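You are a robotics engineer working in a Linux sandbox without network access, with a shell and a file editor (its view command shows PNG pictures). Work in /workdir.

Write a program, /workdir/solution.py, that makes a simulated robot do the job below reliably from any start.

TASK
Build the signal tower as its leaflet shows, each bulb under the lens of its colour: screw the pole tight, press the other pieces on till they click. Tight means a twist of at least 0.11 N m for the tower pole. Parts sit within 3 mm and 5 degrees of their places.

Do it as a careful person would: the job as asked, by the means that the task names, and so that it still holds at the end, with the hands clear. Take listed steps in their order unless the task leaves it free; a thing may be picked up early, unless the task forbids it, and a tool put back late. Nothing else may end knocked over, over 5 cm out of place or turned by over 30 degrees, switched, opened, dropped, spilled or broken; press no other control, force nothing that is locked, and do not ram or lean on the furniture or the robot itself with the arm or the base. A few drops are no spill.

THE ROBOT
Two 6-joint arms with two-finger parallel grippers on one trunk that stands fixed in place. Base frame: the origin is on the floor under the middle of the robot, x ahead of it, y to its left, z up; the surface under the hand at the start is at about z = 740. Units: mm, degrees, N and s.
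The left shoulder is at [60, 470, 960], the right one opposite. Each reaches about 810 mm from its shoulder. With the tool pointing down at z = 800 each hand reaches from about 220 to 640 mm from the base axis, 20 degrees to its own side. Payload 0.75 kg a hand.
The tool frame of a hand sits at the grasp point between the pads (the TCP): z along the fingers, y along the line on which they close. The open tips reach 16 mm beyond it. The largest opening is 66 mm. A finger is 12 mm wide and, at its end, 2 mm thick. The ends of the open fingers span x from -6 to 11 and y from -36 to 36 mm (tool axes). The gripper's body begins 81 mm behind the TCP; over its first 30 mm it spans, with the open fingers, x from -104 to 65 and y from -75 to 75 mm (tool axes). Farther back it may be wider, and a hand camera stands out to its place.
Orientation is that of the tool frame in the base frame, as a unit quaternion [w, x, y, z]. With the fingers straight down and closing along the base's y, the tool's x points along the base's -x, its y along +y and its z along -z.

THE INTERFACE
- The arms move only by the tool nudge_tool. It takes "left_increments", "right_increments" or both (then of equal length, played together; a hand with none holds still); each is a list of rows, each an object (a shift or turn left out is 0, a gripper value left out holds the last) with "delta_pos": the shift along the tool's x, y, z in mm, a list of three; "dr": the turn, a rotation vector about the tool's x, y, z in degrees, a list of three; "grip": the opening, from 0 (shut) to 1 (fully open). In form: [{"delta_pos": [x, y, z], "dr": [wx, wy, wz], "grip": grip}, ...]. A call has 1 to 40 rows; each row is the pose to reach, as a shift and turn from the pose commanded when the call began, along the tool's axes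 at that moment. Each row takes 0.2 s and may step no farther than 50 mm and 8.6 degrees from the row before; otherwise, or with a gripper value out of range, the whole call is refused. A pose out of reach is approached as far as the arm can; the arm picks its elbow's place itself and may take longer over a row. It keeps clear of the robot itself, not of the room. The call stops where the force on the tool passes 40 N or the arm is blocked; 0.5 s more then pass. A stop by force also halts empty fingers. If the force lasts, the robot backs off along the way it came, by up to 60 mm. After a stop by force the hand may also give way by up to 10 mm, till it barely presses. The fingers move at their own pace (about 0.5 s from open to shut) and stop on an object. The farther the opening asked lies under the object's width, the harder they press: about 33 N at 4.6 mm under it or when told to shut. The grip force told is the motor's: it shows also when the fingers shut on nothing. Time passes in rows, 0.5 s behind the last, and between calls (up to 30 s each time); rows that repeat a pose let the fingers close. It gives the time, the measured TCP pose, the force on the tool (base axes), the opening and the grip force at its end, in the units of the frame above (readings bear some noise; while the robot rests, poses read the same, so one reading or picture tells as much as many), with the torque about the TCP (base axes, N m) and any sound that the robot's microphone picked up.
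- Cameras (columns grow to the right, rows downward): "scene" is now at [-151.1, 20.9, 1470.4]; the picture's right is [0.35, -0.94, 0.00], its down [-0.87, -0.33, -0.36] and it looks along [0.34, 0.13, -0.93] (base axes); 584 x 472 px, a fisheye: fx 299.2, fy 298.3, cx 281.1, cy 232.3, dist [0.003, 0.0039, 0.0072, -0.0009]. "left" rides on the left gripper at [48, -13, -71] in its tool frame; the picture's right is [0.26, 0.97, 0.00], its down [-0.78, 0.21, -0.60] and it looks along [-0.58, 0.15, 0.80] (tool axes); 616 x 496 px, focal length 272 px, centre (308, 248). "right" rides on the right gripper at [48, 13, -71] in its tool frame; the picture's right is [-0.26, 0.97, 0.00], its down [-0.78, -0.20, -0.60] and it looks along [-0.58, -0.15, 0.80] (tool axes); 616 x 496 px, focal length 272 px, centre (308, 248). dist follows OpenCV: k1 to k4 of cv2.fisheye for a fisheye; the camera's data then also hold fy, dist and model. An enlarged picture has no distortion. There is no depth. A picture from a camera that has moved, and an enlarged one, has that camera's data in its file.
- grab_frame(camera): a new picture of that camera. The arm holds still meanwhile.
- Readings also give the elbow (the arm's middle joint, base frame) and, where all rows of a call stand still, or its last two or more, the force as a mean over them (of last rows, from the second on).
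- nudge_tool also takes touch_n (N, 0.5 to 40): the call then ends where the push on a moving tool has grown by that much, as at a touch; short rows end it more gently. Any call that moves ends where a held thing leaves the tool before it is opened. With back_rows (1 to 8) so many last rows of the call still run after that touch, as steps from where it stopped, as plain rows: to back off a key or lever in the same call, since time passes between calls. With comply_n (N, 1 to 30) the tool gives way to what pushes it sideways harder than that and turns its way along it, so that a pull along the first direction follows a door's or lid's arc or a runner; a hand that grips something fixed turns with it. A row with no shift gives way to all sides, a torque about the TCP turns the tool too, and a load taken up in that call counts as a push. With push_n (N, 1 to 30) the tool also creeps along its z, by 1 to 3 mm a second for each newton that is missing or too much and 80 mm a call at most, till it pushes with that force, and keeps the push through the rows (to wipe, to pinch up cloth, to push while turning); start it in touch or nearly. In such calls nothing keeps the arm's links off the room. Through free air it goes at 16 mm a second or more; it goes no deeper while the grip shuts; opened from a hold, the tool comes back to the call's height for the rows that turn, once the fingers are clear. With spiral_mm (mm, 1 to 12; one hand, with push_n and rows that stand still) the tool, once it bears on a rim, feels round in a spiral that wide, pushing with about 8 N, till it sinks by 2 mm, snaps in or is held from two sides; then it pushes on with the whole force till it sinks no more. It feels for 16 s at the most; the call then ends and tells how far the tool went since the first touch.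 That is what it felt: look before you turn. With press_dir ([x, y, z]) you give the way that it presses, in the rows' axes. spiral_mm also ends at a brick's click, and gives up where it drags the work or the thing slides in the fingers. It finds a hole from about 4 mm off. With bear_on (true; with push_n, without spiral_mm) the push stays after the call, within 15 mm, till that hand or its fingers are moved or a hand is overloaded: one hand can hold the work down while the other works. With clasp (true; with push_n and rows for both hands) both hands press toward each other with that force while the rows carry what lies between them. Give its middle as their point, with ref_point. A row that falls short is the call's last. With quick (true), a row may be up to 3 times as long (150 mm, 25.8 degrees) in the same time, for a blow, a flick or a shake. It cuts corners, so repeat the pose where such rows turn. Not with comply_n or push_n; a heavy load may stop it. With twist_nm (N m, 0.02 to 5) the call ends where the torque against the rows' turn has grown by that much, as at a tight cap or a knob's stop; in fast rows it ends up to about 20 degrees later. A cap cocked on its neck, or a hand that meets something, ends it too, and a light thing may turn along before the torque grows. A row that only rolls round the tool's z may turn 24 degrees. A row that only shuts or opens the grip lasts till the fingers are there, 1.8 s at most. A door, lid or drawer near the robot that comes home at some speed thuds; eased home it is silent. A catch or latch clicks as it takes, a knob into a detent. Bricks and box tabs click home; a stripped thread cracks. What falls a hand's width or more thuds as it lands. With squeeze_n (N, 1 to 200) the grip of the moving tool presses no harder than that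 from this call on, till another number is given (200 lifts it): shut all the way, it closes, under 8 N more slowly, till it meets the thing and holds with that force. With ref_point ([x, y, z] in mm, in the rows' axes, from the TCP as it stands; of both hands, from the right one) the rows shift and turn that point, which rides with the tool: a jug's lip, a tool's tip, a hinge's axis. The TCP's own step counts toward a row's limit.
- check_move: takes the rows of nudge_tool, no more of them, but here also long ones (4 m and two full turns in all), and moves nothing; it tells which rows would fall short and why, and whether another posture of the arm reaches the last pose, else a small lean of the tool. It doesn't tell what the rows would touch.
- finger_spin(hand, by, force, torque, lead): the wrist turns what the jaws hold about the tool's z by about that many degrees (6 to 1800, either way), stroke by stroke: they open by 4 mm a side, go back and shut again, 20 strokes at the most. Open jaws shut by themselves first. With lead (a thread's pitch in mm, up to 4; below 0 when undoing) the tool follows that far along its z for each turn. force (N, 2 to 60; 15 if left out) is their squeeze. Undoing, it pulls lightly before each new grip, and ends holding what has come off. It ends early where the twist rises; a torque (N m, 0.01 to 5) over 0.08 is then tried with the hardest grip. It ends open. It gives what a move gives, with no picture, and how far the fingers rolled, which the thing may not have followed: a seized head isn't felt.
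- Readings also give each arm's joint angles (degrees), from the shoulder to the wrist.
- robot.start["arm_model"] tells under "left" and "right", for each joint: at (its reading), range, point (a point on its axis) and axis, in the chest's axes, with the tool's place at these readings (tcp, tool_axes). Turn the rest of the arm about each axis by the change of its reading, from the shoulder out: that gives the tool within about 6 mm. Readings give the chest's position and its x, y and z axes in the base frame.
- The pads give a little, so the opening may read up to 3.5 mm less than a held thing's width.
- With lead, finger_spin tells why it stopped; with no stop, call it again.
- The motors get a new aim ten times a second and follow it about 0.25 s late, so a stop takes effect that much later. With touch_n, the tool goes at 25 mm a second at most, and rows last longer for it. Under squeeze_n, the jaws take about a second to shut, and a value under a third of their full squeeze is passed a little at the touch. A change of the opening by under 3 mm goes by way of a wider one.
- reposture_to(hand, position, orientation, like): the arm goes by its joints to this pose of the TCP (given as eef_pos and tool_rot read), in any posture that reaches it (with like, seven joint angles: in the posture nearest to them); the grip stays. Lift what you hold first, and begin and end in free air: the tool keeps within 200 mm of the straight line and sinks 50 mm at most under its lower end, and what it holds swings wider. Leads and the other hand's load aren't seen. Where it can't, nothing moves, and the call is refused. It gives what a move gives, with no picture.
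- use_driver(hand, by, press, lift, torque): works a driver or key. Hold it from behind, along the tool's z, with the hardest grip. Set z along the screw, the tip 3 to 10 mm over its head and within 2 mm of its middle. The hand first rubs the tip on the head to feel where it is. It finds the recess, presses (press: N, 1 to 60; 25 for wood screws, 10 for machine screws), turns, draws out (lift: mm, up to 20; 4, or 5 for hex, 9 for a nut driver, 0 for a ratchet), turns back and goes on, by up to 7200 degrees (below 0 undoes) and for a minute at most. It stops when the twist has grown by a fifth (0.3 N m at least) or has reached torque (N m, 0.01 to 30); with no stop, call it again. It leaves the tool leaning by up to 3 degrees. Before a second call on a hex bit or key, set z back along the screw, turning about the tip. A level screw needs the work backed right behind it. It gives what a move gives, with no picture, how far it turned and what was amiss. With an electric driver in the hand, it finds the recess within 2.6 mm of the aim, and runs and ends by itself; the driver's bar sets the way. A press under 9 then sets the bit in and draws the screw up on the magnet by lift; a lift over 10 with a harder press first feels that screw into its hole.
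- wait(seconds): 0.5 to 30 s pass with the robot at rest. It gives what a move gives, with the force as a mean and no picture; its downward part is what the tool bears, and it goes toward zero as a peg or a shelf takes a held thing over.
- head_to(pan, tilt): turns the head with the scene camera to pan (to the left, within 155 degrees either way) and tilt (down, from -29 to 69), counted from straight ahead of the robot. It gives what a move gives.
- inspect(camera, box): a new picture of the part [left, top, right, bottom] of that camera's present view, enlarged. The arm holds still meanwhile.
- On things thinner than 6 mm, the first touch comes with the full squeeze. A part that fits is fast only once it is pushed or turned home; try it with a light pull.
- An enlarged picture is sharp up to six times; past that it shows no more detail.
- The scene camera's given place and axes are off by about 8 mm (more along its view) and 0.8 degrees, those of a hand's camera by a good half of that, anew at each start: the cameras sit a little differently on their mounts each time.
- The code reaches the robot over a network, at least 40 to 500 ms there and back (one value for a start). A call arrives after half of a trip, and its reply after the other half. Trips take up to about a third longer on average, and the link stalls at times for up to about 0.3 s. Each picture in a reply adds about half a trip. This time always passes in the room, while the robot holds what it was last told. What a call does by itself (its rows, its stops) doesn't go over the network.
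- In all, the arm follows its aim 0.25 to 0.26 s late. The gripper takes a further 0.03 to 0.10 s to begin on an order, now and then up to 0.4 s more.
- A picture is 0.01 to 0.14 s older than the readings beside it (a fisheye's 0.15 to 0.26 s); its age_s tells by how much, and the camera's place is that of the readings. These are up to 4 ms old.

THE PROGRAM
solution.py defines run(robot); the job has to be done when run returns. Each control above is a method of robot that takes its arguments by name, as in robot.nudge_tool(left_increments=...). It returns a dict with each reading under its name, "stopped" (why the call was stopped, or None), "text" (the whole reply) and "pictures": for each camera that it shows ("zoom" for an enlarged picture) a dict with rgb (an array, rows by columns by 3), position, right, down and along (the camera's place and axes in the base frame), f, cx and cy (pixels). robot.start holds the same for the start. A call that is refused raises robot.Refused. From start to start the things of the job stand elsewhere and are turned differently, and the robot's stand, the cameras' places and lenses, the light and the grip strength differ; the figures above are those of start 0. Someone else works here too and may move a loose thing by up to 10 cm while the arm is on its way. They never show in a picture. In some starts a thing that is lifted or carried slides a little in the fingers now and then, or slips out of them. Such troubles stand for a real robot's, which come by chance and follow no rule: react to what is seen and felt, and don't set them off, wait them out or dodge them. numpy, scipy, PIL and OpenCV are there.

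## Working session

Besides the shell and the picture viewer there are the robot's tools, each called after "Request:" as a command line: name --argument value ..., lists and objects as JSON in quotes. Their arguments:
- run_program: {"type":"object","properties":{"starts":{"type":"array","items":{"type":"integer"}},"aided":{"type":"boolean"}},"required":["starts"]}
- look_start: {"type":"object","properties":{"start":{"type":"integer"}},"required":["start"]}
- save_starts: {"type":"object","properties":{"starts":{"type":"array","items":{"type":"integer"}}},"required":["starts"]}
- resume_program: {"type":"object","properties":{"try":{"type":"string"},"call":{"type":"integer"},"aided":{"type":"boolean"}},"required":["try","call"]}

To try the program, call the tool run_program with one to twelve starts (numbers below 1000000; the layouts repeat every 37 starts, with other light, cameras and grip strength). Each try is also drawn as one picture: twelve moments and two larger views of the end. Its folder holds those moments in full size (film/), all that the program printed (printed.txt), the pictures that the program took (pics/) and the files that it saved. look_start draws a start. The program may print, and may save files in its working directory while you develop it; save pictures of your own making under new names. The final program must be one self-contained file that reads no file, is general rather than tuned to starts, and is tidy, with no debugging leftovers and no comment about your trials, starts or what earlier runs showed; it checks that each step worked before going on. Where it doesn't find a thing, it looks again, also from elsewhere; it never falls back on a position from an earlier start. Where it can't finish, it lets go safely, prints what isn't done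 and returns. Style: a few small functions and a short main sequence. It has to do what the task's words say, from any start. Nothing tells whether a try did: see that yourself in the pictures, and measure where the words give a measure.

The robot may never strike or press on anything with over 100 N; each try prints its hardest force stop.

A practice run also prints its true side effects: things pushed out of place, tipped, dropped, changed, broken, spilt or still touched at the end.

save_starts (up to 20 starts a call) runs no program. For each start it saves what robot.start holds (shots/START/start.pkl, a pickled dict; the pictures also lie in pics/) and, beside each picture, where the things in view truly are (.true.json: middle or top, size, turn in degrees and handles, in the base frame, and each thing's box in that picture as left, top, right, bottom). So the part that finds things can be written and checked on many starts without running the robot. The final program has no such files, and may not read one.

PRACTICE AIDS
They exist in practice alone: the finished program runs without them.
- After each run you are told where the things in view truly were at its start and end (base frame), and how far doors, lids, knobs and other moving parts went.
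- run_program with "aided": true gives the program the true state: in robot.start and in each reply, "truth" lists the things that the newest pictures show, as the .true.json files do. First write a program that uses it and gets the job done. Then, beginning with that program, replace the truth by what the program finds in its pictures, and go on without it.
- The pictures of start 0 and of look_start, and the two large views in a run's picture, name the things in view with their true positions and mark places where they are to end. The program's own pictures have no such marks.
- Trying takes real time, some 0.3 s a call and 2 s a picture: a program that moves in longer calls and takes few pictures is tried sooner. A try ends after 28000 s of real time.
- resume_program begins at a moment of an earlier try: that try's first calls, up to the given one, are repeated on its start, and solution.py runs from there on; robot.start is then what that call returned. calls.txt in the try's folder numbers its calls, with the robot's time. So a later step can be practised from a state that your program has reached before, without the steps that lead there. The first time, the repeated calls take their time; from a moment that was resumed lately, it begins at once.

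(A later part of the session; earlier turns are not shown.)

```bash
cd /workdir; grep -h " X \|MOUNT \|PRESS_HOME\|   press" runs/025_start4/log.txt | sed -n '/MOUNT  housing/,$p' | sed 's/ c[0-9]* / /; s/T \[[^]]*\]//; s/foot(.*) housing/housing/' | cut -c1-200 | head -120
```

```text
#186 t342 MOUNT  housing
#224 t419    press r 0N read [400.9  36.1 845.9] held [401.   36.3 818.3] F [ 0.7 -0.5  6.4] 
#225 t420    press r 3N read [400.8  35.9 844.4] held [401.   36.1 816.8] F [-1.1 -4.2  6.2] 
#226 t422    press r 7N read [400.6  35.6 843.7] held [400.8  35.8 816.1] F [ 6.8  8.8 11.5] 
#227 t423    press r 12N read [400.   34.3 841.4] held [400.1  34.4 813.8] F [ 4.9  5.6 18.3] 
#227 t423 PRESS_HOME right [400.7  34.4 739.9] -> True housing(397 35 832 t0) foot(399 35 740 t0)
#228 t426 X pull [0. 0. 0.] read [400.1  34.4 841.3] lag [-2.5  1.7 -4.6] F [2.6 1.6 9.7]  []
#229 t427 X pull [0. 0. 3.] read [400.1  34.4 841.4] lag [-1.   3.9  1.2] F [-4.6 -8.   3.2]  []
#230 t428 X pull [0. 0. 6.] read [400.6  35.4 841.8] lag [0.1 5.2 6.6] F [5.4 6.9 8. ]  []
#231 t430 X pull [0. 0. 8.] read [400.7  35.7 841.9] lag [ 1.   6.4 10.6] F [1.9 2.6 3.1]  []
#232 t431 X pull [ 0.  0. 10.] read [401.1  37.7 842.1] lag [ 1.6  5.9 14.3] F [-3.1 -4.4 -6.3]  []
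#233 t433 X pull [ 0.  0. 12.] read [401.6  38.7 842.3] lag [ 2.2  6.5 18.3] F [ -6.8 -11.5  -8.3]  []
#234 t434 X pull [ 0.  0. 14.] read [402.2  39.6 844.1] lag [ 2.6  7.2 20.6] F [-2.4 -3.4 -8.5]  []
#235 t435 X pull [ 0.  0. 17.] read [403.3  40.5 844.3] lag [ 3.1  8.6 26.6] F [  0.8  -1.2 -10.1]  []
#236 t437 X pull [ 0.  0. 20.] read [403.   41.5 844.7] lag [ 5.  10.  32.4] F [ -3.6  -5.  -11.1]  []
#237 t438 X pull [ 0.  0. 24.] read [405.4  45.2 849.9] lag [ 4.7  9.5 35.5] F [  1.1   0.5 -11.5]  []
#238 t438 X after pull housing(405 46 823 t1)
#239 t442 X again [0. 0. 2.] read [401.2  38.8 841.5] lag [-2.5 -1.2 -0.7] F [ 8.2 12.6  2.1]  []
#240 t444 X again [0. 0. 0.] read [401.3  38.8 841.5] lag [-3.7 -2.7 -4.8] F [3.  3.4 1.3]  []
#241 t445 X again [-0. -0. -2.] read [401.2  38.6 841.5] lag [-4.6 -4.1 -8.8] F [5.7 9.1 5.3]  []
#242 t446 X again [-0. -0. -4.] read [401.2  37.7 841.8] lag [ -5.6  -4.7 -13.1] F [6.9 9.8 7.7]  []
#243 t448 X again [-0. -0. -7.] read [401.4  37.7 841.7] lag [ -7.4  -7.  -18.9] F [10.9 12.6  9.6]  []
#244 t449 X again [ -0.  -0. -10.] read [401.1  37.3 841.9] lag [ -8.6  -8.9 -25.1] F [3.9 5.4 9.8]  []
#245 t451 X again [ -0.  -0. -14.] read [400.3  36.7 842.2] lag [ -9.9 -11.3 -33.3] F [ 6.   8.3 13.9]  []
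#246 t451 X after again housing(400 37 814 t1)
#250 t458 MOUNT  green bulb
#270 t493    press r 0N read [398.5  33.2 879.3] held [399.9  35.4 857. ] F [3.3 2.4 4.8] 
#270 t493 PRESS_HOME right [399.9  34.7 740. ] -> True green bulb(400 36 868 t2) foot(399 37 740 t0)
#271 t494 X pull [0. 0. 0.] read [398.6  33.3 879.3] lag [-1.9  0.4 -7.6] F [1.9 2.7 6.7]  []
#272 t496 X pull [0. 0. 3.] read [398.7  33.3 879.3] lag [-0.6  2.4 -1.6] F [ -8.3 -13.5  -1.4]  []
#273 t497 X pull [0. 0. 6.] read [399.3  34.3 879.2] lag [0.2 3.4 4.4] F [4.  6.6 2.6]  ['pop']
#274 t497 X after pull housing(400 37 813 t1) green bulb(400 38 856 t1)
#275 t499 X again [0. 0. 2.] read [399.3  34.3 879. ] lag [-1.6  0.7 -3.3] F [2.4 2.  4.1]  []
#276 t500 X again [0. 0. 0.] read [398.9  33.8 878.9] lag [-2.2 -0.1 -7.2] F [-2.1 -3.1  4.4]  []
#277 t502 X again [-0. -0. -2.] read [398.5  33.1 878.8] lag [ -2.7  -0.8 -11.1] F [ -8.1 -11.4   2.9]  []
#278 t503 X again [-0. -0. -4.] read [398.6  33.2 878.6] lag [ -3.7  -2.2 -14.8] F [ 3.1  4.1 11.7]  []
#279 t504 X again [-0. -0. -7.] read [398.4  33.  878.6] lag [ -4.9  -4.1 -20.8] F [ 1.4  1.3 12.4]  []
#280 t506 X again [ -0.  -0. -10.] read [398.1  32.6 878.6] lag [ -5.9  -5.7 -26.7] F [-1.5 -2.1 14.8]  []
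#281 t507 X again [ -0.  -0. -14.] read [397.7  31.9 878.5] lag [ -7.3  -7.6 -34.4] F [-5.6 -8.2 14.7]  []
#282 t507 X after again housing(399 36 813 t1) green bulb(398 35 856 t1)
#286 t514 MOUNT  green lens
#315 t576    press l 0N read [403.5  41.4 884.8] held [403.9  41.4 849.4] F [ 0.5 -1.6  3.9] 
#316 t577    press l 3N read [403.2  41.7 882.9] held [403.6  41.7 847.5] F [ 2.8 -4.8  9.8] 
#316 t577 PRESS_HOME left [404.1  41.6 737.7] -> True green lens(399 36 859 t0) foot(399 37 740 t0)
#317 t579 X pull [0. 0. 0.] read [403.3  41.6 882.9] lag [  1.    1.8 -10.5] F [-4.3  3.2  2.4]  []
#318 t580 X pull [0. 0. 3.] read [403.5  41.5 882.9] lag [ 2.3  0.  -5.5] F [-0.8  0.3  1.7]  []
#319 t582 X pull [0. 0. 6.] read [403.9  41.1 883.3] lag [ 3.4 -1.5 -0.9] F [-7.1  7.8 -0.7]  []
#320 t583 X pull [0. 0. 8.] read [404.2  40.7 883.5] lag [ 4.2 -2.3  2.3] F [-3.7  4.4 -2. ]  []
#321 t584 X pull [ 0.  0. 10.] read [405.   39.5 885. ] lag [ 4.4 -2.4  4.2] F [-1.3  0.2 -1.4]  []
#322 t585 X pull [ 0.  0. 12.] read [405.2  39.2 885.2] lag [ 5.2 -3.4  7.5] F [-6.1  6.5 -5.8]  []
#323 t586 X pull [ 0.  0. 14.] read [406.3  38.2 886.4] lag [ 5.1 -3.7  9.7] F [-6.4  5.6 -4.9]  []
#324 t588 X pull [ 0.  0. 17.] read [407.6  36.6 887.8] lag [ 5.4 -4.1 13.6] F [-0.9 -1.7 -3.9]  []
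#325 t588 X after pull housing(401 35 816 t6) green bulb(403 32 860 t6) green lens(404 32 852 t6)
#326 t590 X again [0. 0. 2.] read [405.9  38.6 885.9] lag [ -0.5   3.5 -10. ] F [ 0.6 -2.1  1.8]  []
#327 t592 X again [0. 0. 0.] read [405.1  40.  884.7] lag [ -0.8   3.4 -12.3] F [ 1.9 -2.4  3.8]  []
#328 t593 X again [-0. -0. -2.] read [405.   40.2 884.3] lag [ -1.7   4.5 -15.3] F [-0.1 -1.6  5.4]  []
#329 t594 X again [-0. -0. -4.] read [404.   41.  882.9] lag [ -1.7   5.  -17.3] F [ 0.1 -0.7  9.3]  []
#330 t595 X again [-0. -0. -7.] read [403.9  41.4 883. ] lag [ -3.1   6.5 -22.3] F [-3.7  3.8  9.3]  []
#331 t597 X again [ -0.  -0. -10.] read [403.4  42.2 883.1] lag [ -4.1   7.6 -27.4] F [-4.   3.3 12.1]  []
#332 t598 X again [ -0.  -0. -14.] read [403.2  42.4 883.1] lag [ -5.9   9.8 -34. ] F [-0.5 -0.7 16.9]  []
#333 t598 X after again housing(399 37 813 t1) green bulb(399 37 856 t1) green lens(399 37 850 t1)
#337 t604 MOUNT  amber bulb
#375 t686    press r 0N read [399.6  35.1 929.6] held [399.7  35.1 905.1] F [ 8.6 12.6 14.4] 
#376 t688    press r 3N read [399.4  35.  929.5] held [399.5  35.1 905. ] F [-0.6 -0.3 11.7] 
#377 t689    press r 7N read [398.8  33.5 927.6] held [398.8  33.4 903.1] F [ 1.6  3.4 14. ] 
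#378 t690    press r 12N read [397.6  31.6 922.1] held [397.3  31.1 897.6] F [ 0.  -0.5 15.5] 
#379 t692    press r 18N read [396.4  29.9 918.7] held [395.9  29.2 894.2] F [ 1.5  3.3 21.3] 
#379 t692 PRESS_HOME right [398.4  32.9 739.5] -> True amber bulb(397 35 902 t1) foot(399 37 740 t0)
#383 t698 MOUNT  amber lens
#415 t758    press r 0N read [399.8  35.9 923.1] held [400.   36.  891.8] F [3.9 6.1 7.8] 
#416 t760    press r 3N read [399.8  35.7 920.9] held [400.   35.8 889.6] F [ 7.2 10.3 11.8] 
#416 t760 PRESS_HOME right [400.4  34.6 740.6] -> True amber lens(399 36 898 t0) foot(399 37 740 t0)
#417 t761 X pull [0. 0. 0.] read [399.8  35.6 921.1] lag [-1.6  0.8 -4.1] F [-5.8 -8.2  2. ]  []
#418 t762 X pull [0. 0. 3.] read [400.1  36.1 920.9] lag [-0.7  2.1  2.3] F [5.8 7.8 6.8]  []
#419 t764 X pull [0. 0. 6.] read [400.9  37.  922.5] lag [-0.2  3.1  7. ] F [0.9 0.6 0.8]  []
#420 t765 X pull [0. 0. 8.] read [400.8  37.2 923.3] lag [ 0.8  4.2 10.4] F [ -7.5 -13.6  -5.2]  []
#421 t766 X pull [ 0.  0. 10.] read [401.2  38.3 925.5] lag [ 1.2  4.3 12.4] F [-5.7 -8.8 -4.7]  []
#422 t766 X after pull housing(400 37 817 t2) green bulb(400 38 860 t2) green lens(400 39 854 t2) amber bulb(400 40 900 t2) amber lens(400 40 894 t2)
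#423 t769 X again [0. 0. 2.] read [400.6  37.8 923. ] lag [-1.6 -0.2 -1.8] F [ 0.1 -0.6  0.2]  []
#424 t770 X again [0. 0. 0.] read [400.3  36.6 922.1] lag [-2.1 -0.2 -5.1] F [5.7 8.1 6.1]  []
#425 t772 X again [-0. -0. -2.] read [399.9  36.1 920.9] lag [-2.6 -1.  -8.1] F [ 8.8 13.9 12.9]  []
#426 t773 X again [-0. -0. -4.] read [399.4  35.1 921.2] lag [ -2.9  -1.2 -12.6] F [-0.8 -2.4  6.4]  []
#427 t774 X again [-0. -0. -7.] read [398.7  33.7 921.1] lag [ -3.4  -1.6 -18.6] F [ -5.2 -10.5   5. ]  []
#428 t776 X again [ -0.  -0. -10.] read [398.7  33.7 921. ] lag [ -4.7  -3.4 -24.5] F [ 0.6  0.2 12.4]  []
#429 t777 X again [ -0.  -0. -14.] read [398.7  33.2 920.9] lag [ -6.3  -5.3 -32.6] F [ 6.1  8.1 20.6]  []
#430 t777 X after again housing(399 36 813 t2) green bulb(398 35 856 t2) green lens(398 35 849 t2) amber bulb(397 34 896 t2) amber lens(397 34 889 t2)
#434 t784 MOUNT  red bulb
#446 t809 MOUNT  red bulb
#467 t852    press l 0N read [405.6  42.9 959.1] held [406.1  42.6 936.2] F [ 1.3 -0.9  4.2] 
#468 t853    press l 3N read [405.5  42.6 957.5] held [406.   42.2 934.6] F [ 2.1 -5.1 10.1] 
#468 t853 PRESS_HOME left [405.4  42.4 737.8] -> True red bulb(400 37 947 t2) foot(399 37 740 t0)
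#472 t858 MOUNT  red lens
#511 t941    press r 0N read [400.6  35.1 960.6] held [401.1  35.8 930.2] F [2.3 4.1 6.8] 
#512 t942    press r 3N read [400.2  34.9 959.9] held [400.7  35.5 929.5] F [-5.7 -9.   4. ] 
#512 t942 PRESS_HOME right [400.2  34.8 738.7] -> True red lens(398 35 939 t1) foot(399 37 740 t0)
#513 t943 X pull [0. 0. 0.] read [400.1  34.8 959.9] lag [-0.3  0.4 -6.4] F [-2.2 -2.8  4.3]  []
#514 t945 X pull [0. 0. 3.] read [400.8  35.9 959.6] lag [0.1 1.1 0.4] F [3.  3.8 4.9]  []
#515 t946 X pull [0. 0. 6.] read [401.5  36.6 960.2] lag [0.6 2.2 6.4] F [4.1 5.9 2. ]  []
#516 t947 X pull [0. 0. 8.] read [401.8  37.7 961.8] lag [1.1 2.3 9.3] F [ -7.8 -12.7  -5.9]  []
#517 t949 X pull [ 0.  0. 10.] read [402.7  39.  965. ] lag [ 1.   2.1 10.6] F [ -5.1 -10.   -6.1]  []
#518 t949 X after pull housing(400 37 818 t2) green bulb(401 39 861 t2) green lens(401 39 854 t2) amber bulb(401 40 901 t2) amber lens(401 40 894 t2) red bulb(402 41 941 t2) red lens(402 41 934 t2)
#519 t951 X again [0. 0. 2.] read [401.3  37.4 960.7] lag [-0.8 -1.  -2.8] F [3.4 6.9 5.2]  []
#520 t952 X again [0. 0. 0.] read [401.1  36.5 960. ] lag [-1.3 -1.3 -6.5] F [1.6 3.2 6.7]  []
#521 t954 X again [-0. -0. -2.] read [400.7  36.1 959.6] lag [ -1.7  -2.1 -10.5] F [-0.1  2.   7.1]  []
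#522 t955 X again [-0. -0. -4.] read [400.2  35.3 959.5] lag [ -2.   -2.4 -14.8] F [0.8 1.3 9. ]  []
#523 t956 X again [-0. -0. -7.] read [400.   35.  959.5] lag [ -3.   -3.9 -21.3] F [ 4.6  4.9 13.4]  []
#524 t958 X again [ -0.  -0. -10.] read [399.3  33.8 959.6] lag [ -3.5  -4.5 -27.9] F [ 7.5 10.9 18.9]  []
#525 t960 X again [ -0.  -0. -14.] read [398.2  31.7 958.9] lag [ -4.   -4.7 -35.7] F [-4.  -7.7 16.1]  []
#526 t960 X after again housing(399 36 813 t2) green bulb(398 35 856 t2) green lens(398 35 849 t2) amber bulb(398 34 896 t2) amber lens(398 34 889 t2) red bulb(397 33 936 t2) red lens(397 33 929 t2)
#530 t967 MOUNT  buzzer
#553 t1020    press l 0N read [405.6  41.9 987.5] held [406.   41.5 967.9] F [ 1.4 -2.   5.6] 
#554 t1021    press l 3N read [405.1  42.5 986.7] held [405.5  42.2 967.1] F [-4.4  5.6  4. ] 
#554 t1021 PRESS_HOME left [405.8  41.8 735.9] -> True buzzer(400 36 979 t0) foot(399 37 740 t0)
#555 t1022 X pull [0. 0. 0.] read [405.3  42.2 986.7] lag [  1.5  -0.7 -11.6] F [-2.4  1.9  5.3]  []
#556 t1024 X pull [0. 0. 3.] read [405.5  42.1 986.7] lag [ 2.4 -1.9 -6.2] F [-2.9  3.9  0.3]  []
#557 t1025 X pull [0. 0. 6.] read [406.   41.9 987.3] lag [ 3.  -3.  -1.4] F [-3.9  5.2 -2.3]  []
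#558 t1026 X pull [0. 0. 8.] read [406.5  40.8 988.5] lag [ 3.2 -2.8  1. ] F [-7.7  9.  -5.6]  []
#559 t1027 X pull [ 0.  0. 10.] read [407.6  39.9 990.5] lag [ 2.9 -2.7  2.7] F [-3.   4.1 -3.2]  []
#560 t1028 X pull [ 0.  0. 12.] read [408.2  39.2 991. ] lag [ 3.  -2.9  6. ] F [-3.4  4.3 -4.1]  []
#561 t1028 X after pull housing(400 36 818 t2) green bulb(401 35 860 t2) green lens(401 35 854 t2) amber bulb(402 35 901 t2) amber lens(402 34 894 t2) red bulb(402 34 941 t2) red lens(403 34 934 t2) b
```

```bash
cd /workdir; grep -h " X after\|heard" runs/025_start4/log.txt | sed 's/ c[0-9]* / /' | cut -c1-130; echo; grep -h " X \|MOUNT \|heard" runs/025_start5/log.txt | sed -n '/MOUNT  housing/,$p' | sed 's/ c[0-9]* / /; s/T \[[^]]*\]//; s/collar([^)]*)//' | cut -c1-150 | head -50
```

```text
#227 t423    !! None ['heard: snap']
#238 t438 X after pull foot(406 48 747 t1) collar(406 49 762 t1) pole(405 47 773 t1) housing(405 46 823 t1)
#246 t451 X after again foot(401 39 740 t1) collar(401 40 754 t1) pole(400 38 765 t1) housing(400 37 814 t1)
#270 t493    !! None ['heard: snap']
#273 t497    !! None ['heard: pop']
#274 t497 X after pull foot(399 37 740 t0) collar(400 38 754 t0) pole(399 37 764 t0) housing(400 37 813 t1) green bulb(400 38 856 
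#282 t507 X after again foot(399 37 740 t0) collar(400 38 754 t0) pole(399 37 764 t0) housing(399 36 813 t1) green bulb(398 35 856
#316 t577    !! None ['heard: snap']
#325 t588 X after pull foot(399 37 740 t0) collar(400 38 754 t0) pole(399 37 764 t0) housing(401 35 816 t6) green bulb(403 32 860 
#333 t598 X after again foot(399 37 740 t0) collar(400 38 754 t0) pole(399 37 764 t0) housing(399 37 813 t1) green bulb(399 37 856
#379 t692    !! None ['heard: snap']
#416 t760    !! None ['heard: snap']
#422 t766 X after pull foot(399 37 740 t0) collar(400 38 754 t0) pole(399 37 764 t0) housing(400 37 817 t2) green bulb(400 38 860 
#430 t777 X after again foot(399 37 740 t0) collar(400 38 754 t0) pole(399 37 764 t0) housing(399 36 813 t2) green bulb(398 35 856
#468 t853    !! None ['heard: snap']
#512 t942    !! None ['heard: snap']
#518 t949 X after pull foot(399 37 740 t0) collar(400 38 754 t0) pole(399 37 764 t0) housing(400 37 818 t2) green bulb(401 39 861 
#526 t960 X after again foot(399 37 740 t0) collar(400 38 754 t0) pole(399 37 764 t0) housing(399 36 813 t2) green bulb(398 35 856
#554 t1021    !! None ['heard: snap']
#561 t1028 X after pull foot(399 37 740 t0) collar(400 38 754 t0) pole(399 37 764 t0) housing(400 36 818 t2) green bulb(401 35 860
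#569 t1038 X after again foot(399 37 740 t0) collar(400 38 754 t0) pole(399 37 764 t0) housing(399 37 813 t0) green bulb(399 37 85
#592 t1080    !! None ['heard: snap']
#602 t1092 X after pull foot(399 37 740 t0) collar(400 38 754 t0) pole(399 37 764 t0) housing(400 36 819 t2) green bulb(401 35 862
#610 t1102 X after again foot(399 37 740 t0) collar(400 38 754 t0) pole(399 37 764 t0) housing(399 37 813 t0) green bulb(399 37 85

#144 t301 MOUNT  housing
#167 t358    !! None ['heard: snap']
#168 t359 X side [ 1.  -1.7 -6. ] read [318.5  24.6 845.7] lag [ -2.1   3.7 -11.8] F [ 0.8 -1.5 10.1]  []
#169 t359 X side foot(320 26 740 t0)  pole(320 26 764 t0) housing(320 26 814 t0)
#170 t361 X side [ 2.  -3.5 -6. ] read [318.6  24.5 845.7] lag [-0.5  1.1 -9.8] F [-1.1  0.6 14.2]  []
#171 t361 X side foot(320 26 740 t0)  pole(320 26 764 t0) housing(320 26 814 t0)
#172 t363 X side [ 3.  -5.2 -6. ] read [318.9  24.2 845.8] lag [ 0.9 -1.2 -7.9] F [-5.4  9.5 14.1]  []
#173 t363 X side foot(320 26 740 t0)  pole(320 26 764 t0) housing(320 26 814 t0)
#174 t365 X side [ 4.  -6.9 -6. ] read [319.9  23.1 846.3] lag [ 1.5 -2.7 -6.4] F [-5.9 10.8 12.8]  []
#175 t365 X side foot(320 26 740 t1)  pole(321 25 764 t1) housing(322 25 814 t1)
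#176 t367 X side [ 5.  -8.7 -6. ] read [321.1  22.2 846.9] lag [ 1.9 -4.4 -5. ] F [-8.8 16.1 10.3]  []
#177 t367 X side foot(321 26 739 t2)  pole(322 25 765 t2) housing(323 24 814 t2)
#178 t369 X side [  6.5 -11.3  -6. ] read [324.2  19.3 848.4] lag [ 1.  -5.4 -3.5] F [-8.3 16.8  9. ]  []
#179 t369 X side foot(322 25 739 t4)  pole(324 23 766 t4) housing(326 20 814 t4)
#180 t371 X side [  8.  -13.9  -6. ] read [326.8  15.9 849.9] lag [ 0.6 -5.6 -1.9] F [-7.9 15.5  7.1]  []
#181 t371 X side foot(323 24 738 t6)  pole(325 20 767 t7) housing(328 16 815 t7)
#182 t374 X back [-1.   1.7 -4. ] read [320.1  23.5 845.3] lag [ -6.    8.5 -12.9] F [ 2.7 -7.2  5.1]  []
#183 t376 X again [0. 0. 2.] read [319.9  23.5 845.4] lag [-1.   0.6 -1.3] F [-2.3  4.3 -2.4]  []
#184 t378 X again [0. 0. 0.] read [320.1  23.4 845.3] lag [-2.2  2.4 -4.2] F [ 5.6 -7.9  8. ]  []
#185 t379 X again [-0. -0. -2.] read [320.1  23.5 845.3] lag [-3.3  4.  -7.3] F [ 2.6 -4.3  6.9]  []
#186 t381 X again [-0. -0. -4.] read [320.1  23.5 845.3] lag [ -4.3   5.7 -10.4] F [ 4.3 -6.3  7.8]  []
#187 t382 X again [-0. -0. -7.] read [320.   23.5 845.3] lag [ -5.8   8.3 -15. ] F [ 3.8 -8.3  9. ]  []
#188 t384 X again [ -0.  -0. -10.] read [320.   23.6 845.2] lag [ -7.3  10.8 -19.5] F [  6.1 -11.8  13.4]  []
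#189 t385 X again [ -0.  -0. -14.] read [319.8  23.7 845.2] lag [ -9.2  14.1 -25.6] F [  6.4 -12.6  14.8]  []
#190 t385 X after again foot(321 26 740 t0)  pole(321 26 764 t0) housing(321 26 814 t0)
#191 t388 X pull [0. 0. 0.] read [319.7  23.7 845.4] lag [-1.8  2.1 -4.3] F [-2.6  4.   1. ]  []
#192 t390 X pull [0. 0. 3.] read [319.7  23.7 845.4] lag [-0.3 -0.4  0.3] F [ 1.6 -2.2  2. ]  []
#193 t392 X pull [0. 0. 5.] read [319.7  23.7 845.4] lag [ 0.8 -2.1  3.3] F [-0.7  2.   1.8]  []
#194 t393 X pull [0. 0. 7.] read [319.8  23.6 845.4] lag [ 1.7 -3.8  6.4] F [-0.4  1.9  2.2]  []
#195 t395 X pull [0. 0. 9.] read [319.8  23.5 845.5] lag [ 2.7 -5.4  9.4] F [-4.   6.  -3.3]  []
#196 t395 X after pull foot(321 26 740 t0)  pole(321 26 764 t0) housing(321 26 814 t0)
#197 t397 X again [0. 0. 2.] read [320.   23.4 845.4] lag [-1.1  0.7 -1.3] F [ 2.1 -5.4  4.7]  []
#198 t399 X again [0. 0. 0.] read [319.8  23.5 845.4] lag [-1.9  2.3 -4.3] F [-0.5  0.5  1.1]  []
#199 t400 X again [-0. -0. -2.] read [319.9  23.5 845.4] lag [-3.1  4.  -7.4] F [ 2.4 -6.1  6. ]  []
#200 t402 X again [-0. -0. -4.] read [319.9  23.5 845.3] lag [ -4.1   5.7 -10.4] F [ 3.5 -6.9  8. ]  []
#201 t403 X again [-0. -0. -7.] read [319.7  23.5 845.3] lag [ -5.5   8.3 -15. ] F [ 3.4 -3.7  8.1]  []
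#202 t405 X again [ -0.  -0. -10.] read [319.7  23.6 845.2] lag [ -7.   10.8 -19.5] F [  6.8 -11.9  12.6]  []
#203 t406 X again [ -0.  -0. -14.] read [319.4  23.7 845.1] lag [ -8.8  14.1 -25.5] F [  6.3 -10.4  12.9]  []
#204 t406 X after again foot(321 26 740 t0)  pole(321 26 764 t0) housing(321 26 814 t0)
#208 t413 MOUNT  green bulb
#231 t464    !! None ['heard: snap']
#235 t470 MOUNT  green lens
#249 t504 MOUNT  green lens
#262 t538 MOUNT  green lens
#275 t573 MOUNT  green lens
```

```bash
cd /workdir; for s in 1 7; do grep -h " X \|MOUNT \|heard\|   press\|SEAT_MISS\|PRINT" runs/025_start$s/log.txt | sed -n '/MOUNT  housing/,$p' | sed 's/ c[0-9]* / /; s/T \[[^]]*\]//; s/collar([^)]*)//' | cut -c1-170 | head -64; echo; done
```

```text
#171 t358 MOUNT  housing
#203 t426    press r 0N read [416.2  34.7 844.7] held [417.2  36.1 817.9] F [4.3 4.9 4.4] 
#204 t427    press r 3N read [416.1  34.1 843.1] held [417.1  35.3 816.3] F [ -8.4 -12.8   4.3] 
#205 t428    !! None ['heard: snap']
#205 t428    press r 7N read [416.7  34.4 842.1] held [417.7  35.7 815.3] F [ 8.3 11.  10.6] 
#208 t432 SEAT_MISS  right housing -> [ 0.6  0.4 -0.1] housing(418 38 814 t0) foot(418 38 740 t0)
#209 t435 MOUNT  green bulb
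#241 t498    press r 0N read [417.5  36.6 886.1] held [416.9  35.5 862.5] F [2.3 3.5 4.6] 
#242 t499    press r 3N read [417.3  36.2 882.6] held [416.5  35.  859. ] F [-2.9 -4.3  2.6] 
#243 t501    !! None ['heard: snap, pop']
#243 t501    press r 7N read [417.1  35.7 881.1] held [416.3  34.4 857.6] F [ 0.8 -1.6  6.4] 
#244 t501 X natural pop foot(418 38 740 t0)  pole(418 38 764 t0) housing(417 37 813 t1) green bulb(417 36 856 t1)
#245 t503 X ease [0. 0. 0.] read [416.9  35.7 881.3] lag [-1.4  0.8  1.2] F [-6.  -9.2 -0.1]  []
#246 t503 X eased foot(418 38 740 t0)  pole(418 38 764 t0) housing(417 37 813 t2) green bulb(417 36 856 t2)
#247 t505 X again [0. 0. 2.] read [417.1  36.2 881.7] lag [-0.7  1.7  5. ] F [-1.1 -2.6  0.3]  []
#248 t506 X again [0. 0. 0.] read [417.1  36.2 881.3] lag [-1.6  0.3  1.2] F [-2.  -4.9  1.1]  []
#249 t508 X again [-0. -0. -2.] read [417.2  36.6 881.1] lag [-2.7 -1.5 -2.8] F [-0.5 -0.8  3.6]  []
#250 t509 X again [-0. -0. -4.] read [417.2  36.6 881. ] lag [-3.7 -2.9 -6.9] F [5.1 6.5 8.9]  []
#251 t511 X again [-0. -0. -7.] read [416.5  35.5 881.2] lag [ -4.5  -3.9 -13.4] F [-6.3 -9.7  3.2]  []
#252 t512 X again [ -0.  -0. -10.] read [416.6  35.3 881.1] lag [ -6.   -5.7 -19.4] F [13.1 17.4 15.3]  []
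#253 t514 X again [ -0.  -0. -14.] read [415.6  34.1 881.1] lag [ -7.   -7.4 -27.8] F [-5.9 -9.7 11.4]  []
#254 t514 X after again foot(418 38 740 t0)  pole(418 38 764 t0) housing(417 37 812 t4) green bulb(415 35 856 t4)
#255 t517 X pull [0. 0. 0.] read [417.2  36.4 880.9] lag [-1.7  0.1  1.6] F [4.  3.4 5.6]  []
#256 t518 X pull [0. 0. 3.] read [417.1  36.5 882.1] lag [-0.2  2.   6.7] F [-11.1 -16.3  -2.1]  []
#257 t520 X pull [0. 0. 5.] read [417.4  36.9 882.5] lag [ 0.5  3.  10.5] F [ -9.2 -13.1  -2.8]  []
#258 t521 X pull [0. 0. 7.] read [417.6  37.5 882.7] lag [ 1.3  3.8 14.5] F [-0.2 -2.5 -1.4]  []
#259 t523 X pull [0. 0. 9.] read [418.3  38.3 884.2] lag [ 1.6  4.4 17.3] F [-4.1 -9.  -4.2]  []
#260 t523 X after pull foot(418 38 740 t0)  pole(418 38 764 t1) housing(418 39 817 t1) green bulb(418 40 859 t1)
#261 t525 X again [0. 0. 2.] read [418.   37.5 881.3] lag [-1.6  0.4  5.5] F [ 2.3  2.  -0.4]  []
#262 t526 X again [0. 0. 0.] read [417.1  36.2 880.7] lag [-1.6  0.3  1.8] F [ -7.9 -13.1  -2.3]  []
#263 t528 X again [-0. -0. -2.] read [417.2  36.2 880.6] lag [-2.7 -1.1 -2.3] F [-1.4 -3.8  1.3]  []
#264 t529 X again [-0. -0. -4.] read [417.3  36.2 880.4] lag [-3.8 -2.5 -6.3] F [12.  14.4  9.3]  []
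#265 t531 X again [-0. -0. -7.] read [416.4  35.1 880.7] lag [ -4.4  -3.5 -12.9] F [11.7 14.9 15. ]  []
#266 t532 X again [ -0.  -0. -10.] read [416.3  35.  880.7] lag [ -5.7  -5.5 -19. ] F [ 4.1  4.8 13.4]  []
#267 t534 X again [ -0.  -0. -14.] read [416.   34.6 880.7] lag [ -7.4  -7.9 -27.4] F [-0.2 -0.8 12.6]  []
#268 t534 X after again foot(418 38 740 t0)  pole(418 38 764 t0) housing(417 37 812 t3) green bulb(415 35 856 t3)
#271 t538 SEAT_MISS  right green bulb -> [0.3 0.3 0.4] green bulb(418 38 857 t0) foot(418 38 740 t0)
#272 t541 MOUNT  green lens
#298 t599    !! None ['heard: snap']
#298 t599    press l 0N read [420.1  38.4 882.9] held [419.7  39.1 851.9] F [ 0.9 -2.6  8.3] 
#301 t603 SEAT_MISS  left green lens -> [-0.3  0.2  0.9] green lens(417 38 851 t0) foot(418 38 740 t0)
#302 t606 MOUNT  amber bulb
#323 t647    press l 0N read [419.6  37.9 920.5] held [418.2  40.  896.1] F [ 0.1 -0.5  6.9] 
#324 t649    !! None ['heard: snap']
#324 t649    press l 3N read [419.2  38.3 918.4] held [417.6  40.5 894. ] F [ 0.5 -2.3  9.5] 
#327 t651 SEAT_MISS  left amber bulb -> [-0.8  0.4  1.1] amber bulb(417 38 896 t0) foot(418 38 740 t0)
#328 t655 MOUNT  amber lens
#353 t713    press r 0N read [416.8  36.  923.8] held [417.   36.  892.6] F [2.9 4.2 6. ] 
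#354 t714    !! None ['heard: snap, snap, pop']
#354 t714    press r 3N read [416.7  35.7 922.1] held [417.   35.7 890.9] F [-4.6 -7.4  3.4] 
#355 t714 X natural pop foot(418 38 740 t0)  pole(418 38 764 t0) housing(417 38 814 t0) green bulb(417 38 856 t0) green lens(417 38 850 t0) amber bulb(417 38 896 t0) ambe
#356 t716 X ease [0. 0. 0.] read [416.4  35.4 922.2] lag [-1.2 -0.3 -3.6] F [ -6.8 -10.6  -0.1]  []
#357 t716 X eased foot(418 38 740 t0)  pole(418 38 764 t0) housing(417 38 814 t0) green bulb(417 38 856 t0) green lens(417 38 850 t0) amber bulb(417 38 896 t0) amber lens
#358 t718 X again [0. 0. 2.] read [416.6  35.8 922.2] lag [-0.4  0.7  0.9] F [-4.3 -7.   1.4]  []
#359 t719 X again [0. 0. 0.] read [417.3  36.2 922. ] lag [-2.1 -1.1 -3.4] F [6.3 7.9 8.5]  []
#360 t721 X again [-0. -0. -2.] read [417.3  36.2 921.9] lag [-3.1 -2.5 -7.8] F [10.4 12.9 12.4]  []
#361 t722 X again [-0. -0. -4.] read [417.2  36.  921.9] lag [ -4.   -3.7 -12.3] F [11.2 14.3 15. ]  []
#362 t724 X again [-0. -0. -7.] read [416.5  34.8 921.9] lag [ -4.8  -4.7 -19. ] F [-1.6 -3.6  8.9]  []
#363 t725 X again [ -0.  -0. -10.] read [416.2  34.5 921.8] lag [ -6.   -6.4 -25.5] F [ 1.9  1.9 13.2]  []
#364 t727 X again [ -0.  -0. -14.] read [415.1  33.  921.8] lag [ -6.9  -7.7 -34.4] F [-2.7 -5.8 15.5]  []
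#365 t727 X after again foot(418 38 740 t0)  pole(417 38 764 t0) housing(417 37 813 t2) green bulb(416 37 856 t2) green lens(416 36 849 t2) amber bulb(415 36 896 t2) ambe
#366 t730 X pull [0. 0. 0.] read [416.1  34.6 922.1] lag [-0.9  0.5 -3.5] F [-1.7 -2.8  5.8]  []
#367 t732 X pull [0. 0. 3.] read [416.2  34.8 922.1] lag [0.5 2.4 3.2] F [ -8.7 -12.6  -2.3]  []
#368 t733 X pull [0. 0. 5.] read [416.6  35.9 922.6] lag [1.1 2.7 7.2] F [ -6.7 -10.2  -2.3]  []

#140 t306 MOUNT  housing
#161 t360    press l 0N read [295.7  44.9 843. ] held [295.   46.3 816.1] F [ 1.1 -1.8  4.1] 
#162 t361    !! None ['heard: snap']
#162 t361    press l 3N read [295.4  44.9 841.4] held [294.7  46.2 814.5] F [ 2.1 -5.6  8.1] 
#165 t364 SEAT_MISS  left housing -> [ 0.3 -0.5 -0.1] housing(291 38 814 t0) foot(291 38 740 t0)
#166 t368 MOUNT  green bulb
#190 t425    press r 0N read [289.5  40.8 877.4] held [288.9  39.8 855.5] F [1.1 2.8 5.5] 
#191 t426    !! None ['heard: snap']
#191 t426    press r 3N read [289.4  40.6 876.2] held [288.8  39.6 854.3] F [ 0.4 -0.3  8.3] 
#194 t429 SEAT_MISS  right green bulb -> [-0.3 -0.3  1.4] green bulb(291 38 856 t0) foot(291 38 740 t0)
#195 t433 MOUNT  green lens
#219 t491    press l 0N read [295.6  46.6 881.8] held [295.3  47.2 851.2] F [ 0.9 -2.9  5.3] 
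#220 t493    !! None ['heard: snap']
#220 t493    press l 3N read [294.8  46.  880.5] held [294.5  46.6 849.9] F [ 0.6 -2.3  8.7] 
#221 t494    !! None ['heard: pop']
#223 t496 SEAT_MISS  left green lens -> [ 0.1 -0.1 -0.4] green lens(290 39 850 t0) foot(291 39 740 t0)
#224 t500 MOUNT  amber bulb
#252 t564    press l 0N read [295.6  47.1 918.5] held [295.8  47.1 897.1] F [ 0.9 -3.1  7.4] 
#253 t566    press l 3N read [295.5  47.4 917.3] held [295.6  47.5 895.9] F [ 1.8 -2.9 10.4] 
#254 t567    press l 7N read [295.5  47.6 917.3] held [295.7  47.7 895.9] F [ 0.   1.6 11.6] 
#255 t569    press l 12N read [295.2  48.3 917.3] held [295.4  48.4 895.9] F [ 2.4 -3.5 18.3] 
#256 t571    press l 18N read [294.8  48.9 917.2] held [294.9  49.1 895.8] F [ 0.8 -3.4 23.2] 
#261 t581 PRINT Trouble: the amber bulb and the tower are not seen as they should be
#263 t589 PRINT Not mounted: amber bulb, amber lens, red bulb, red lens, buzzer, cover
```

```bash
cd /workdir; for s in 1; do grep -h " X after\|MOUNT \|heard\|   press\|SEAT_MISS\|PRINT" runs/025_start$s/log.txt | sed -n '/^#36[5-9]/,$p' | sed 's/ c[0-9]* / /; s/T \[[^]]*\]//; s/collar([^)]*)//' | cut -c1-150 | head -64; echo; done; grep -h " X \|MOUNT \|heard\|   press\|SEAT_MISS\|PRINT\|fit \|!!" runs/025_start9/log.txt | sed -n '/MOUNT  housing/,$p' | sed 's/ c[0-9]* / /; s/T \[[^]]*\]//; s/collar([^)]*)//' | cut -c1-150 | tail -32
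```

```text
#365 t727 X after again foot(418 38 740 t0)  pole(417 38 764 t0) housing(417 37 813 t2) green bulb(416 37 856 t2) green lens(416 36 849 t2) amber bulb
#371 t736 X after pull foot(418 38 740 t0)  pole(418 38 764 t0) housing(418 39 815 t2) green bulb(418 40 858 t2) green lens(418 40 851 t2) amber bulb(
#379 t748 X after again foot(418 38 740 t0)  pole(417 38 764 t0) housing(417 37 813 t1) green bulb(416 37 856 t1) green lens(416 37 849 t1) amber bulb
#382 t751 SEAT_MISS  right amber lens -> [ 0.1  0.1 -0.1] amber lens(417 38 890 t0) foot(418 38 740 t0)
#383 t754 MOUNT  red bulb
#413 t818    !! None ['heard: snap']
#413 t818    press l 0N read [419.   37.4 958.4] held [418.8  37.6 934.7] F [ 3.3 -5.5  8.8] 
#416 t821 SEAT_MISS  left red bulb -> [-0.7  0.4  1.5] red bulb(417 38 938 t0) foot(418 38 740 t0)
#417 t824 MOUNT  red lens
#441 t874    press r 0N read [418.5  36.5 964.6] held [418.8  36.9 933.2] F [4.5 5.9 6.3] 
#442 t876    !! None ['heard: snap']
#442 t876    press r 3N read [417.9  35.8 962.3] held [418.1  36.  930.9] F [2.2 0.9 9. ] 
#445 t878 SEAT_MISS  right red lens -> [-0.6 -0.5  1.5] red lens(417 38 930 t0) foot(418 38 740 t0)
#446 t882 MOUNT  buzzer
#466 t925    !! None ['heard: snap']
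#466 t925    press r 0N read [417.   35.5 993.1] held [417.4  36.1 971.1] F [5.  6.5 9.3] 
#469 t927 SEAT_MISS  right buzzer -> [-0.4 -0.4  0.9] buzzer(418 38 970 t0) foot(418 38 740 t0)
#470 t931 MOUNT  cover
#492 t981    !! None ['heard: snap']
#492 t981    press l 0N read [ 418.6   38.3 1018.9] held [418.9  37.9 994.9] F [ 4.5 -5.2  6.9] 
#495 t985 SEAT_MISS  left cover -> [ 0.1 -0.1  0.2] cover(417 38 998 t0) foot(418 38 740 t0)
#496 t989 PRINT The signal tower is built.

#299 t557    fit tower sc 0.65 moved [-8.4  4.5 -0.9] tilt 0.2 base [375.5 -13.4 739.1] foot(378 -9 740 t0)
#301 t560    fit housing sc 0.55 moved [-10.3   8.5  -1.7] tilt 2.1 base [408.7 137.9 738.3] housing(408 141 740 t0)
#303 t563    fit housing sc 0.53 moved [ 0.2 -1.   0.7] tilt 1.3 base [406.2 140.6 739.7] housing(408 141 740 t0)
#305 t566    fit housing sc 0.57 moved [-0.1 -0.1 -0.2] tilt 0.2 base [406.7 139.  739.4] housing(408 141 740 t0)
#311 t576    fit housing sc 0.53 moved [0.2 0.5 0.6] tilt 0.1 base [400.3 147.7 761.3] housing(403 149 760 t3)
#313 t579    fit housing sc 0.52 moved [ 0.2 -0.3 -0.1] tilt 0.3 base [378.3 -15.7 854.5] housing(381 -13 855 t0)
#313 t579    fit tower sc 0.67 moved [0.7 1.1 1.3] tilt 0.3 base [376.1 -12.7 740.5] foot(378 -9 740 t0)
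#316 t585    fit housing sc 0.53 moved [ 0.3  0.1 -0.1] tilt 0.1 base [376.7 -13.6 840.1] housing(379 -11 841 t1)
#316 t585    fit tower sc 0.62 moved [-0.6  0.3 -0.7] tilt 0.3 base [376.4 -12.7 739.8] foot(378 -9 740 t0)
#320 t593    fit housing sc 0.53 moved [ 0.2 -0.1 -0.1] tilt 0.1 base [375.2 -13.  831.9] housing(378 -10 832 t1)
#320 t593    fit tower sc 0.55 moved [ 1.  -0.7 -0.3] tilt 0.5 base [376.5 -13.  739.6] foot(378 -9 740 t0)
#324 t600    fit housing sc 0.53 moved [ 0.2 -0.  -0.1] tilt 0.0 base [376.5 -11.7 828.4] housing(379 -9 829 t1)
#324 t600    fit tower sc 0.57 moved [ 0. -0. -0.] tilt 0.3 base [377.2 -13.3 739.5] foot(378 -9 740 t0)
#328 t608    fit housing sc 0.51 moved [ 0.   0.2 -0.1] tilt 0.1 base [377.3 -12.9 828.2] housing(380 -10 828 t2)
#328 t608    fit tower sc 0.57 moved [ 0.2 -0.1  0.1] tilt 0.5 base [377.7 -13.6 739.7] foot(378 -9 740 t0)
#330 t612    fit housing sc 0.52 moved [ 0.1 -0.2 -0. ] tilt 0.1 base [378.1 -14.4 831. ] housing(381 -12 831 t2)
#330 t612    fit tower sc 0.56 moved [ 0.5 -0.3  0. ] tilt 0.6 base [378.5 -14.2 739.7] foot(378 -9 740 t0)
#334 t621    press l 0N read [380.9 -17.8 851.3] held [380.9 -17.9 824. ] F [  7.4 -13.6  10.9] 
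#335 t622    press l 3N read [380.8 -18.  850.5] held [380.8 -18.1 823.2] F [  6.  -11.3  12.7] 
#336 t623    press l 7N read [379.6 -16.  847.7] held [379.6 -15.9 820.4] F [-4.2  4.6  9.2] 
#337 t625    press l 12N read [379.5 -16.1 847.4] held [379.5 -16.  820.1] F [ 0.1 -1.1 16.4] 
#338 t626    press l 18N read [379.1 -16.2 846.9] held [379.1 -16.  819.6] F [-3.4  4.3 17.8] 
#339 t627    press l 24N read [378.3 -15.2 844.6] held [378.2 -14.8 817.3] F [ 3.1 -6.6 24.5] 
#340 t630    !! None ['heard: snap']
#341 t630    fit housing sc 0.34 moved [-0.5  0.7  5.4] tilt 3.7 base [374.6  -4.4 824.9] housing(379 -3 825 t0)
#341 t630    fit tower sc 0.62 moved [-1.8  5.9  7.2] tilt 0.0 base [377.8  -8.8 746.9] foot(378 -3 749 t0)
#345 t638    fit housing sc 0.50 moved [ 0.6 -0.5 -0.5] tilt 2.5 base [380.2 -10.7 850.7] housing(383 -7 851 t1)
#345 t638    fit tower sc 0.16 moved [ 2.2 -4.1  4.6] tilt 0.0 base [380.1 -12.8 751.5] foot(383 -8 775 t1)
#345 t638 PRINT Trouble: the housing and the tower are not seen as they should be
#347 t642    !! stopped in row 4 (left hand): the force on the tool passed its limit at 40 N (the readings are from after the stop); the commanded pos
#347 t642 PRINT Not mounted: housing, green bulb, green lens, amber bulb, amber lens, red bulb, red lens, buzzer, cover
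#348 t648    !! None ['heard: thud, thud, thud, thud']
```

```bash
cd /workdir; for s in 0 2; do grep -v "DRIFT\|level_by" runs/025_start$s/log.txt | sed -n '/CENTRE_COLLAR/,/RECOVER/p' | head -24| sed 's/ c[0-9]* / /' | cut -c1-150; grep -m1 -A4 "RECOVER" <(sed -n '/CENTRE_COLLAR/,$p' runs/025_start$s/log.txt) | cut -c1-150; echo; done; for s in 0 1 2 3 4 5 6 7 8 9; do echo start $s; grep -h "collar(" runs/025_start$s/log.txt | grep "PRESS_HOME\|SEAT_MISS\|fit collar" | sed -n '/PRESS_HOME/,$p' | grep -v "fit collar.*t[1-9])" | head -4 | sed 's/ c[0-9]* / /' | cut -c1-130; done
```

```text
#151 t324 CENTRE_COLLAR  right
#151 t324 SIGHT_TOWER  right 0 20
#153 t325    fit tower sc 0.39 moved [-10.6  -8.9   7.1] tilt 1.3 base [383.1 -26.3 747.1] foot(384 -21 740 t0)
#154 t325    fit collar sc 0.12 moved [-0.3  2.3  0.9] tilt 0.0 base [380.6 -25.7 761.5] collar(368 -44 836 t1)
#156 t330    fit tower sc 0.56 moved [ 0.6  0.2 -2.3] tilt 1.7 base [380.3 -28.5 744.3] foot(384 -21 740 t0)
#157 t332    !! stopped in row 4 (right hand): the force on the tool passed its limit at 40 N (the readings are from after the stop); the commanded po
#157 t332 PRINT Trouble: the right arm was stopped: stopped in row 4 (right hand): the force on the tool passed its limit at 40 N (the readings are fr
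#157 t332 RECOVER 
#157 t332 c44 RECOVER 
#159 t340 c44    grip r 1.0 w 26.3 gf 0.1 read [390.2 -20.7 848.7]
#164 t347 c49 found {'foot': array([401., -10.]), 'cover': array([308., 234.]), 'amber bulb': array([373., 270.]), 'red bulb': array([395., 149.]), 'h
#164 t347 c49 MOUNT  pole
#164 t347 c49 SIGHT_TOWER  right 0 30

#180 t386 CENTRE_COLLAR  left
#180 t386 SIGHT_TOWER  left 0 20
#182 t388    fit tower sc 0.40 moved [-4.5  8.7  0.2] tilt 0.4 base [410.9  43.6 740.2] foot(411 41 740 t0)
#183 t388    fit collar sc 0.13 moved [-0.2 -3.2 -0.2] tilt 0.0 base [410.5  41.3 753.8] collar(389 64 835 t1)
#185 t392    fit tower sc 0.46 moved [-0.6 -1.2 -0.1] tilt 0.9 base [409.4  43.6 739.9] foot(411 41 740 t0)
#186 t395    !! stopped in row 6 (left hand): the force on the tool passed its limit at 51 N (the readings are from after the stop); the commanded pos
#186 t395 PRINT Trouble: the left arm was stopped: stopped in row 6 (left hand): the force on the tool passed its limit at 51 N (the readings are from
#186 t395 RECOVER 
#186 t395 c36 RECOVER 
#188 t402 c36    grip l 1.0 w 26.4 gf 0.0 read [417.2  39.7 845.7]
#193 t409 c41 found {'foot': array([413.,  33.]), 'cover': array([331.,  -6.]), 'red lens': array([548., 133.]), 'amber lens': array([ 539., -137.]), 
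#193 t409 c42 MOUNT  pole
#193 t409 c42 SIGHT_TOWER  left 0 30

start 0
#66 t133 PRESS_HOME right [392.6 -19.2 743.3] -> True collar(392 -12 766 t0) foot(390 -12 740 t0)
#69 t135    fit collar sc 0.80 moved [-0.5 -2.   0.8] tilt 0.1 base [392.  -21.1 758.1] collar(390 -14 754 t0)
#69 t135 SEAT_MISS  right collar -> [ 0.5 -1.3  0.4] collar(390 -14 754 t0) foot(390 -12 740 t0)
start 1
#92 t201 PRESS_HOME left [420.2  40.3 737.6] -> True collar(419 36 767 t1) foot(419 37 740 t0)
#95 t204    fit collar sc 0.72 moved [-0.8  1.1  0.8] tilt 0.9 base [419.5  41.3 752.4] collar(419 38 754 t0)
#95 t204 SEAT_MISS  left collar -> [-0.6  1.1  0.5] collar(419 38 754 t0) foot(419 37 740 t0)
#171 t358    fit collar sc 0.60 moved [0.5 1.3 1.3] tilt 0.1 base [418.8  41.4 753.2] collar(418 39 754 t0)
start 2
#47 t86 PRESS_HOME left [414.5  35.4 738.8] -> True collar(414 33 768 t0) foot(414 34 740 t0)
#50 t88    fit collar sc 0.71 moved [-0.2 -0.1  0.2] tilt 0.4 base [414.4  35.3 753. ] collar(414 34 754 t0)
#50 t88 SEAT_MISS  left collar -> [-0.1  0.1  0.4] collar(414 34 754 t0) foot(414 34 740 t0)
start 3
#75 t154 PRESS_HOME left [327.7  -4.  738.4] -> True collar(329 -3 766 t1) foot(328 -2 740 t0)
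#78 t156    fit collar sc 0.75 moved [-0.7  3.1  0.8] tilt 0.5 base [327.1  -0.8 753.2] collar(328 1 754 t0)
#78 t156 SEAT_MISS  left collar -> [-0.3  3.2  1. ] collar(328 1 754 t0) foot(328 -2 740 t0)
#187 t369    fit collar sc 0.75 moved [2.4 1.8 0.7] tilt 0.2 base [331.6  -6.8 753.7] collar(330 -2 754 t0)
start 4
#56 t103 PRESS_HOME right [405.7  27.9 740.4] -> True collar(405 29 767 t1) foot(405 29 740 t0)
#59 t105    fit collar sc 0.74 moved [1.  1.1 0.3] tilt 1.1 base [406.8  29.1 754.7] collar(406 31 754 t0)
#59 t105 SEAT_MISS  right collar -> [1.3 1.4 0.7] collar(406 31 754 t0) foot(405 29 740 t0)
#168 t311    fit collar sc 0.69 moved [0.9 2.5 0.7] tilt 0.1 base [404.6  42.3 754.1] collar(400 37 754 t0)
start 5
#65 t130 PRESS_HOME left [316.2  30.  741. ] -> True collar(319 32 765 t1) foot(318 33 740 t0)
#68 t133    fit collar sc 0.75 moved [0.8 2.3 0.5] tilt 0.7 base [317.1  32.2 755.4] collar(320 34 754 t0)
#68 t133 SEAT_MISS  left collar -> [1.1 2.  0.3] collar(320 34 754 t0) foot(318 33 740 t0)
#144 t301    fit collar sc 0.66 moved [ 1.8 -0.1  0.9] tilt 0.1 base [318.8  28.1 756.6] collar(322 27 754 t0)
start 6
#57 t132 PRESS_HOME left [369.1 -19.6 745.2] -> True collar(371 -20 768 t1) foot(370 -20 740 t0)
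#60 t135    fit collar sc 0.75 moved [0.3 0.7 0.2] tilt 0.3 base [369.4 -18.9 759.5] collar(371 -19 754 t0)
#60 t135 SEAT_MISS  left collar -> [0.2 0.8 0.3] collar(371 -19 754 t0) foot(370 -20 740 t0)
start 7
#56 t120 PRESS_HOME left [296.4  48.  741.1] -> True collar(292 41 767 t0) foot(292 41 740 t0)
#59 t123    fit collar sc 0.75 moved [0.7 1.6 0.2] tilt 0.5 base [297.1  49.6 755.3] collar(293 42 754 t0)
#59 t123 SEAT_MISS  left collar -> [0.9 1.8 0.3] collar(293 42 754 t0) foot(292 41 740 t0)
#140 t306    fit collar sc 0.70 moved [0.7 1.1 0.8] tilt 0.1 base [288.5  41.2 750.9] collar(292 40 754 t0)
start 8
#79 t165 PRESS_HOME left [317.8  38.6 738.6] -> True collar(323 48 766 t0) foot(323 48 740 t0)
#82 t168    fit collar sc 0.76 moved [-0.1  1.   0.2] tilt 0.4 base [317.7  39.6 752.8] collar(323 48 754 t0)
#82 t168 SEAT_MISS  left collar -> [0.1 0.7 0.3] collar(323 48 754 t0) foot(323 48 740 t0)
start 9
#115 t212 PRESS_HOME left [376.4  -9.3 739. ] -> True collar(380 -8 766 t0) foot(379 -7 740 t0)
#118 t214    fit collar sc 0.69 moved [-1.5  3.5  0.4] tilt 0.7 base [375.   -5.9 753.4] collar(378 -3 754 t0)
#118 t214 SEAT_MISS  left collar -> [-1.1  3.3  0.4] collar(378 -3 754 t0) foot(379 -7 740 t0)
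#227 t424    fit collar sc 0.71 moved [-4.  -0.4  0.4] tilt 0.2 base [380.1 -18.6 755.8] collar(375 -9 754 t0)
```

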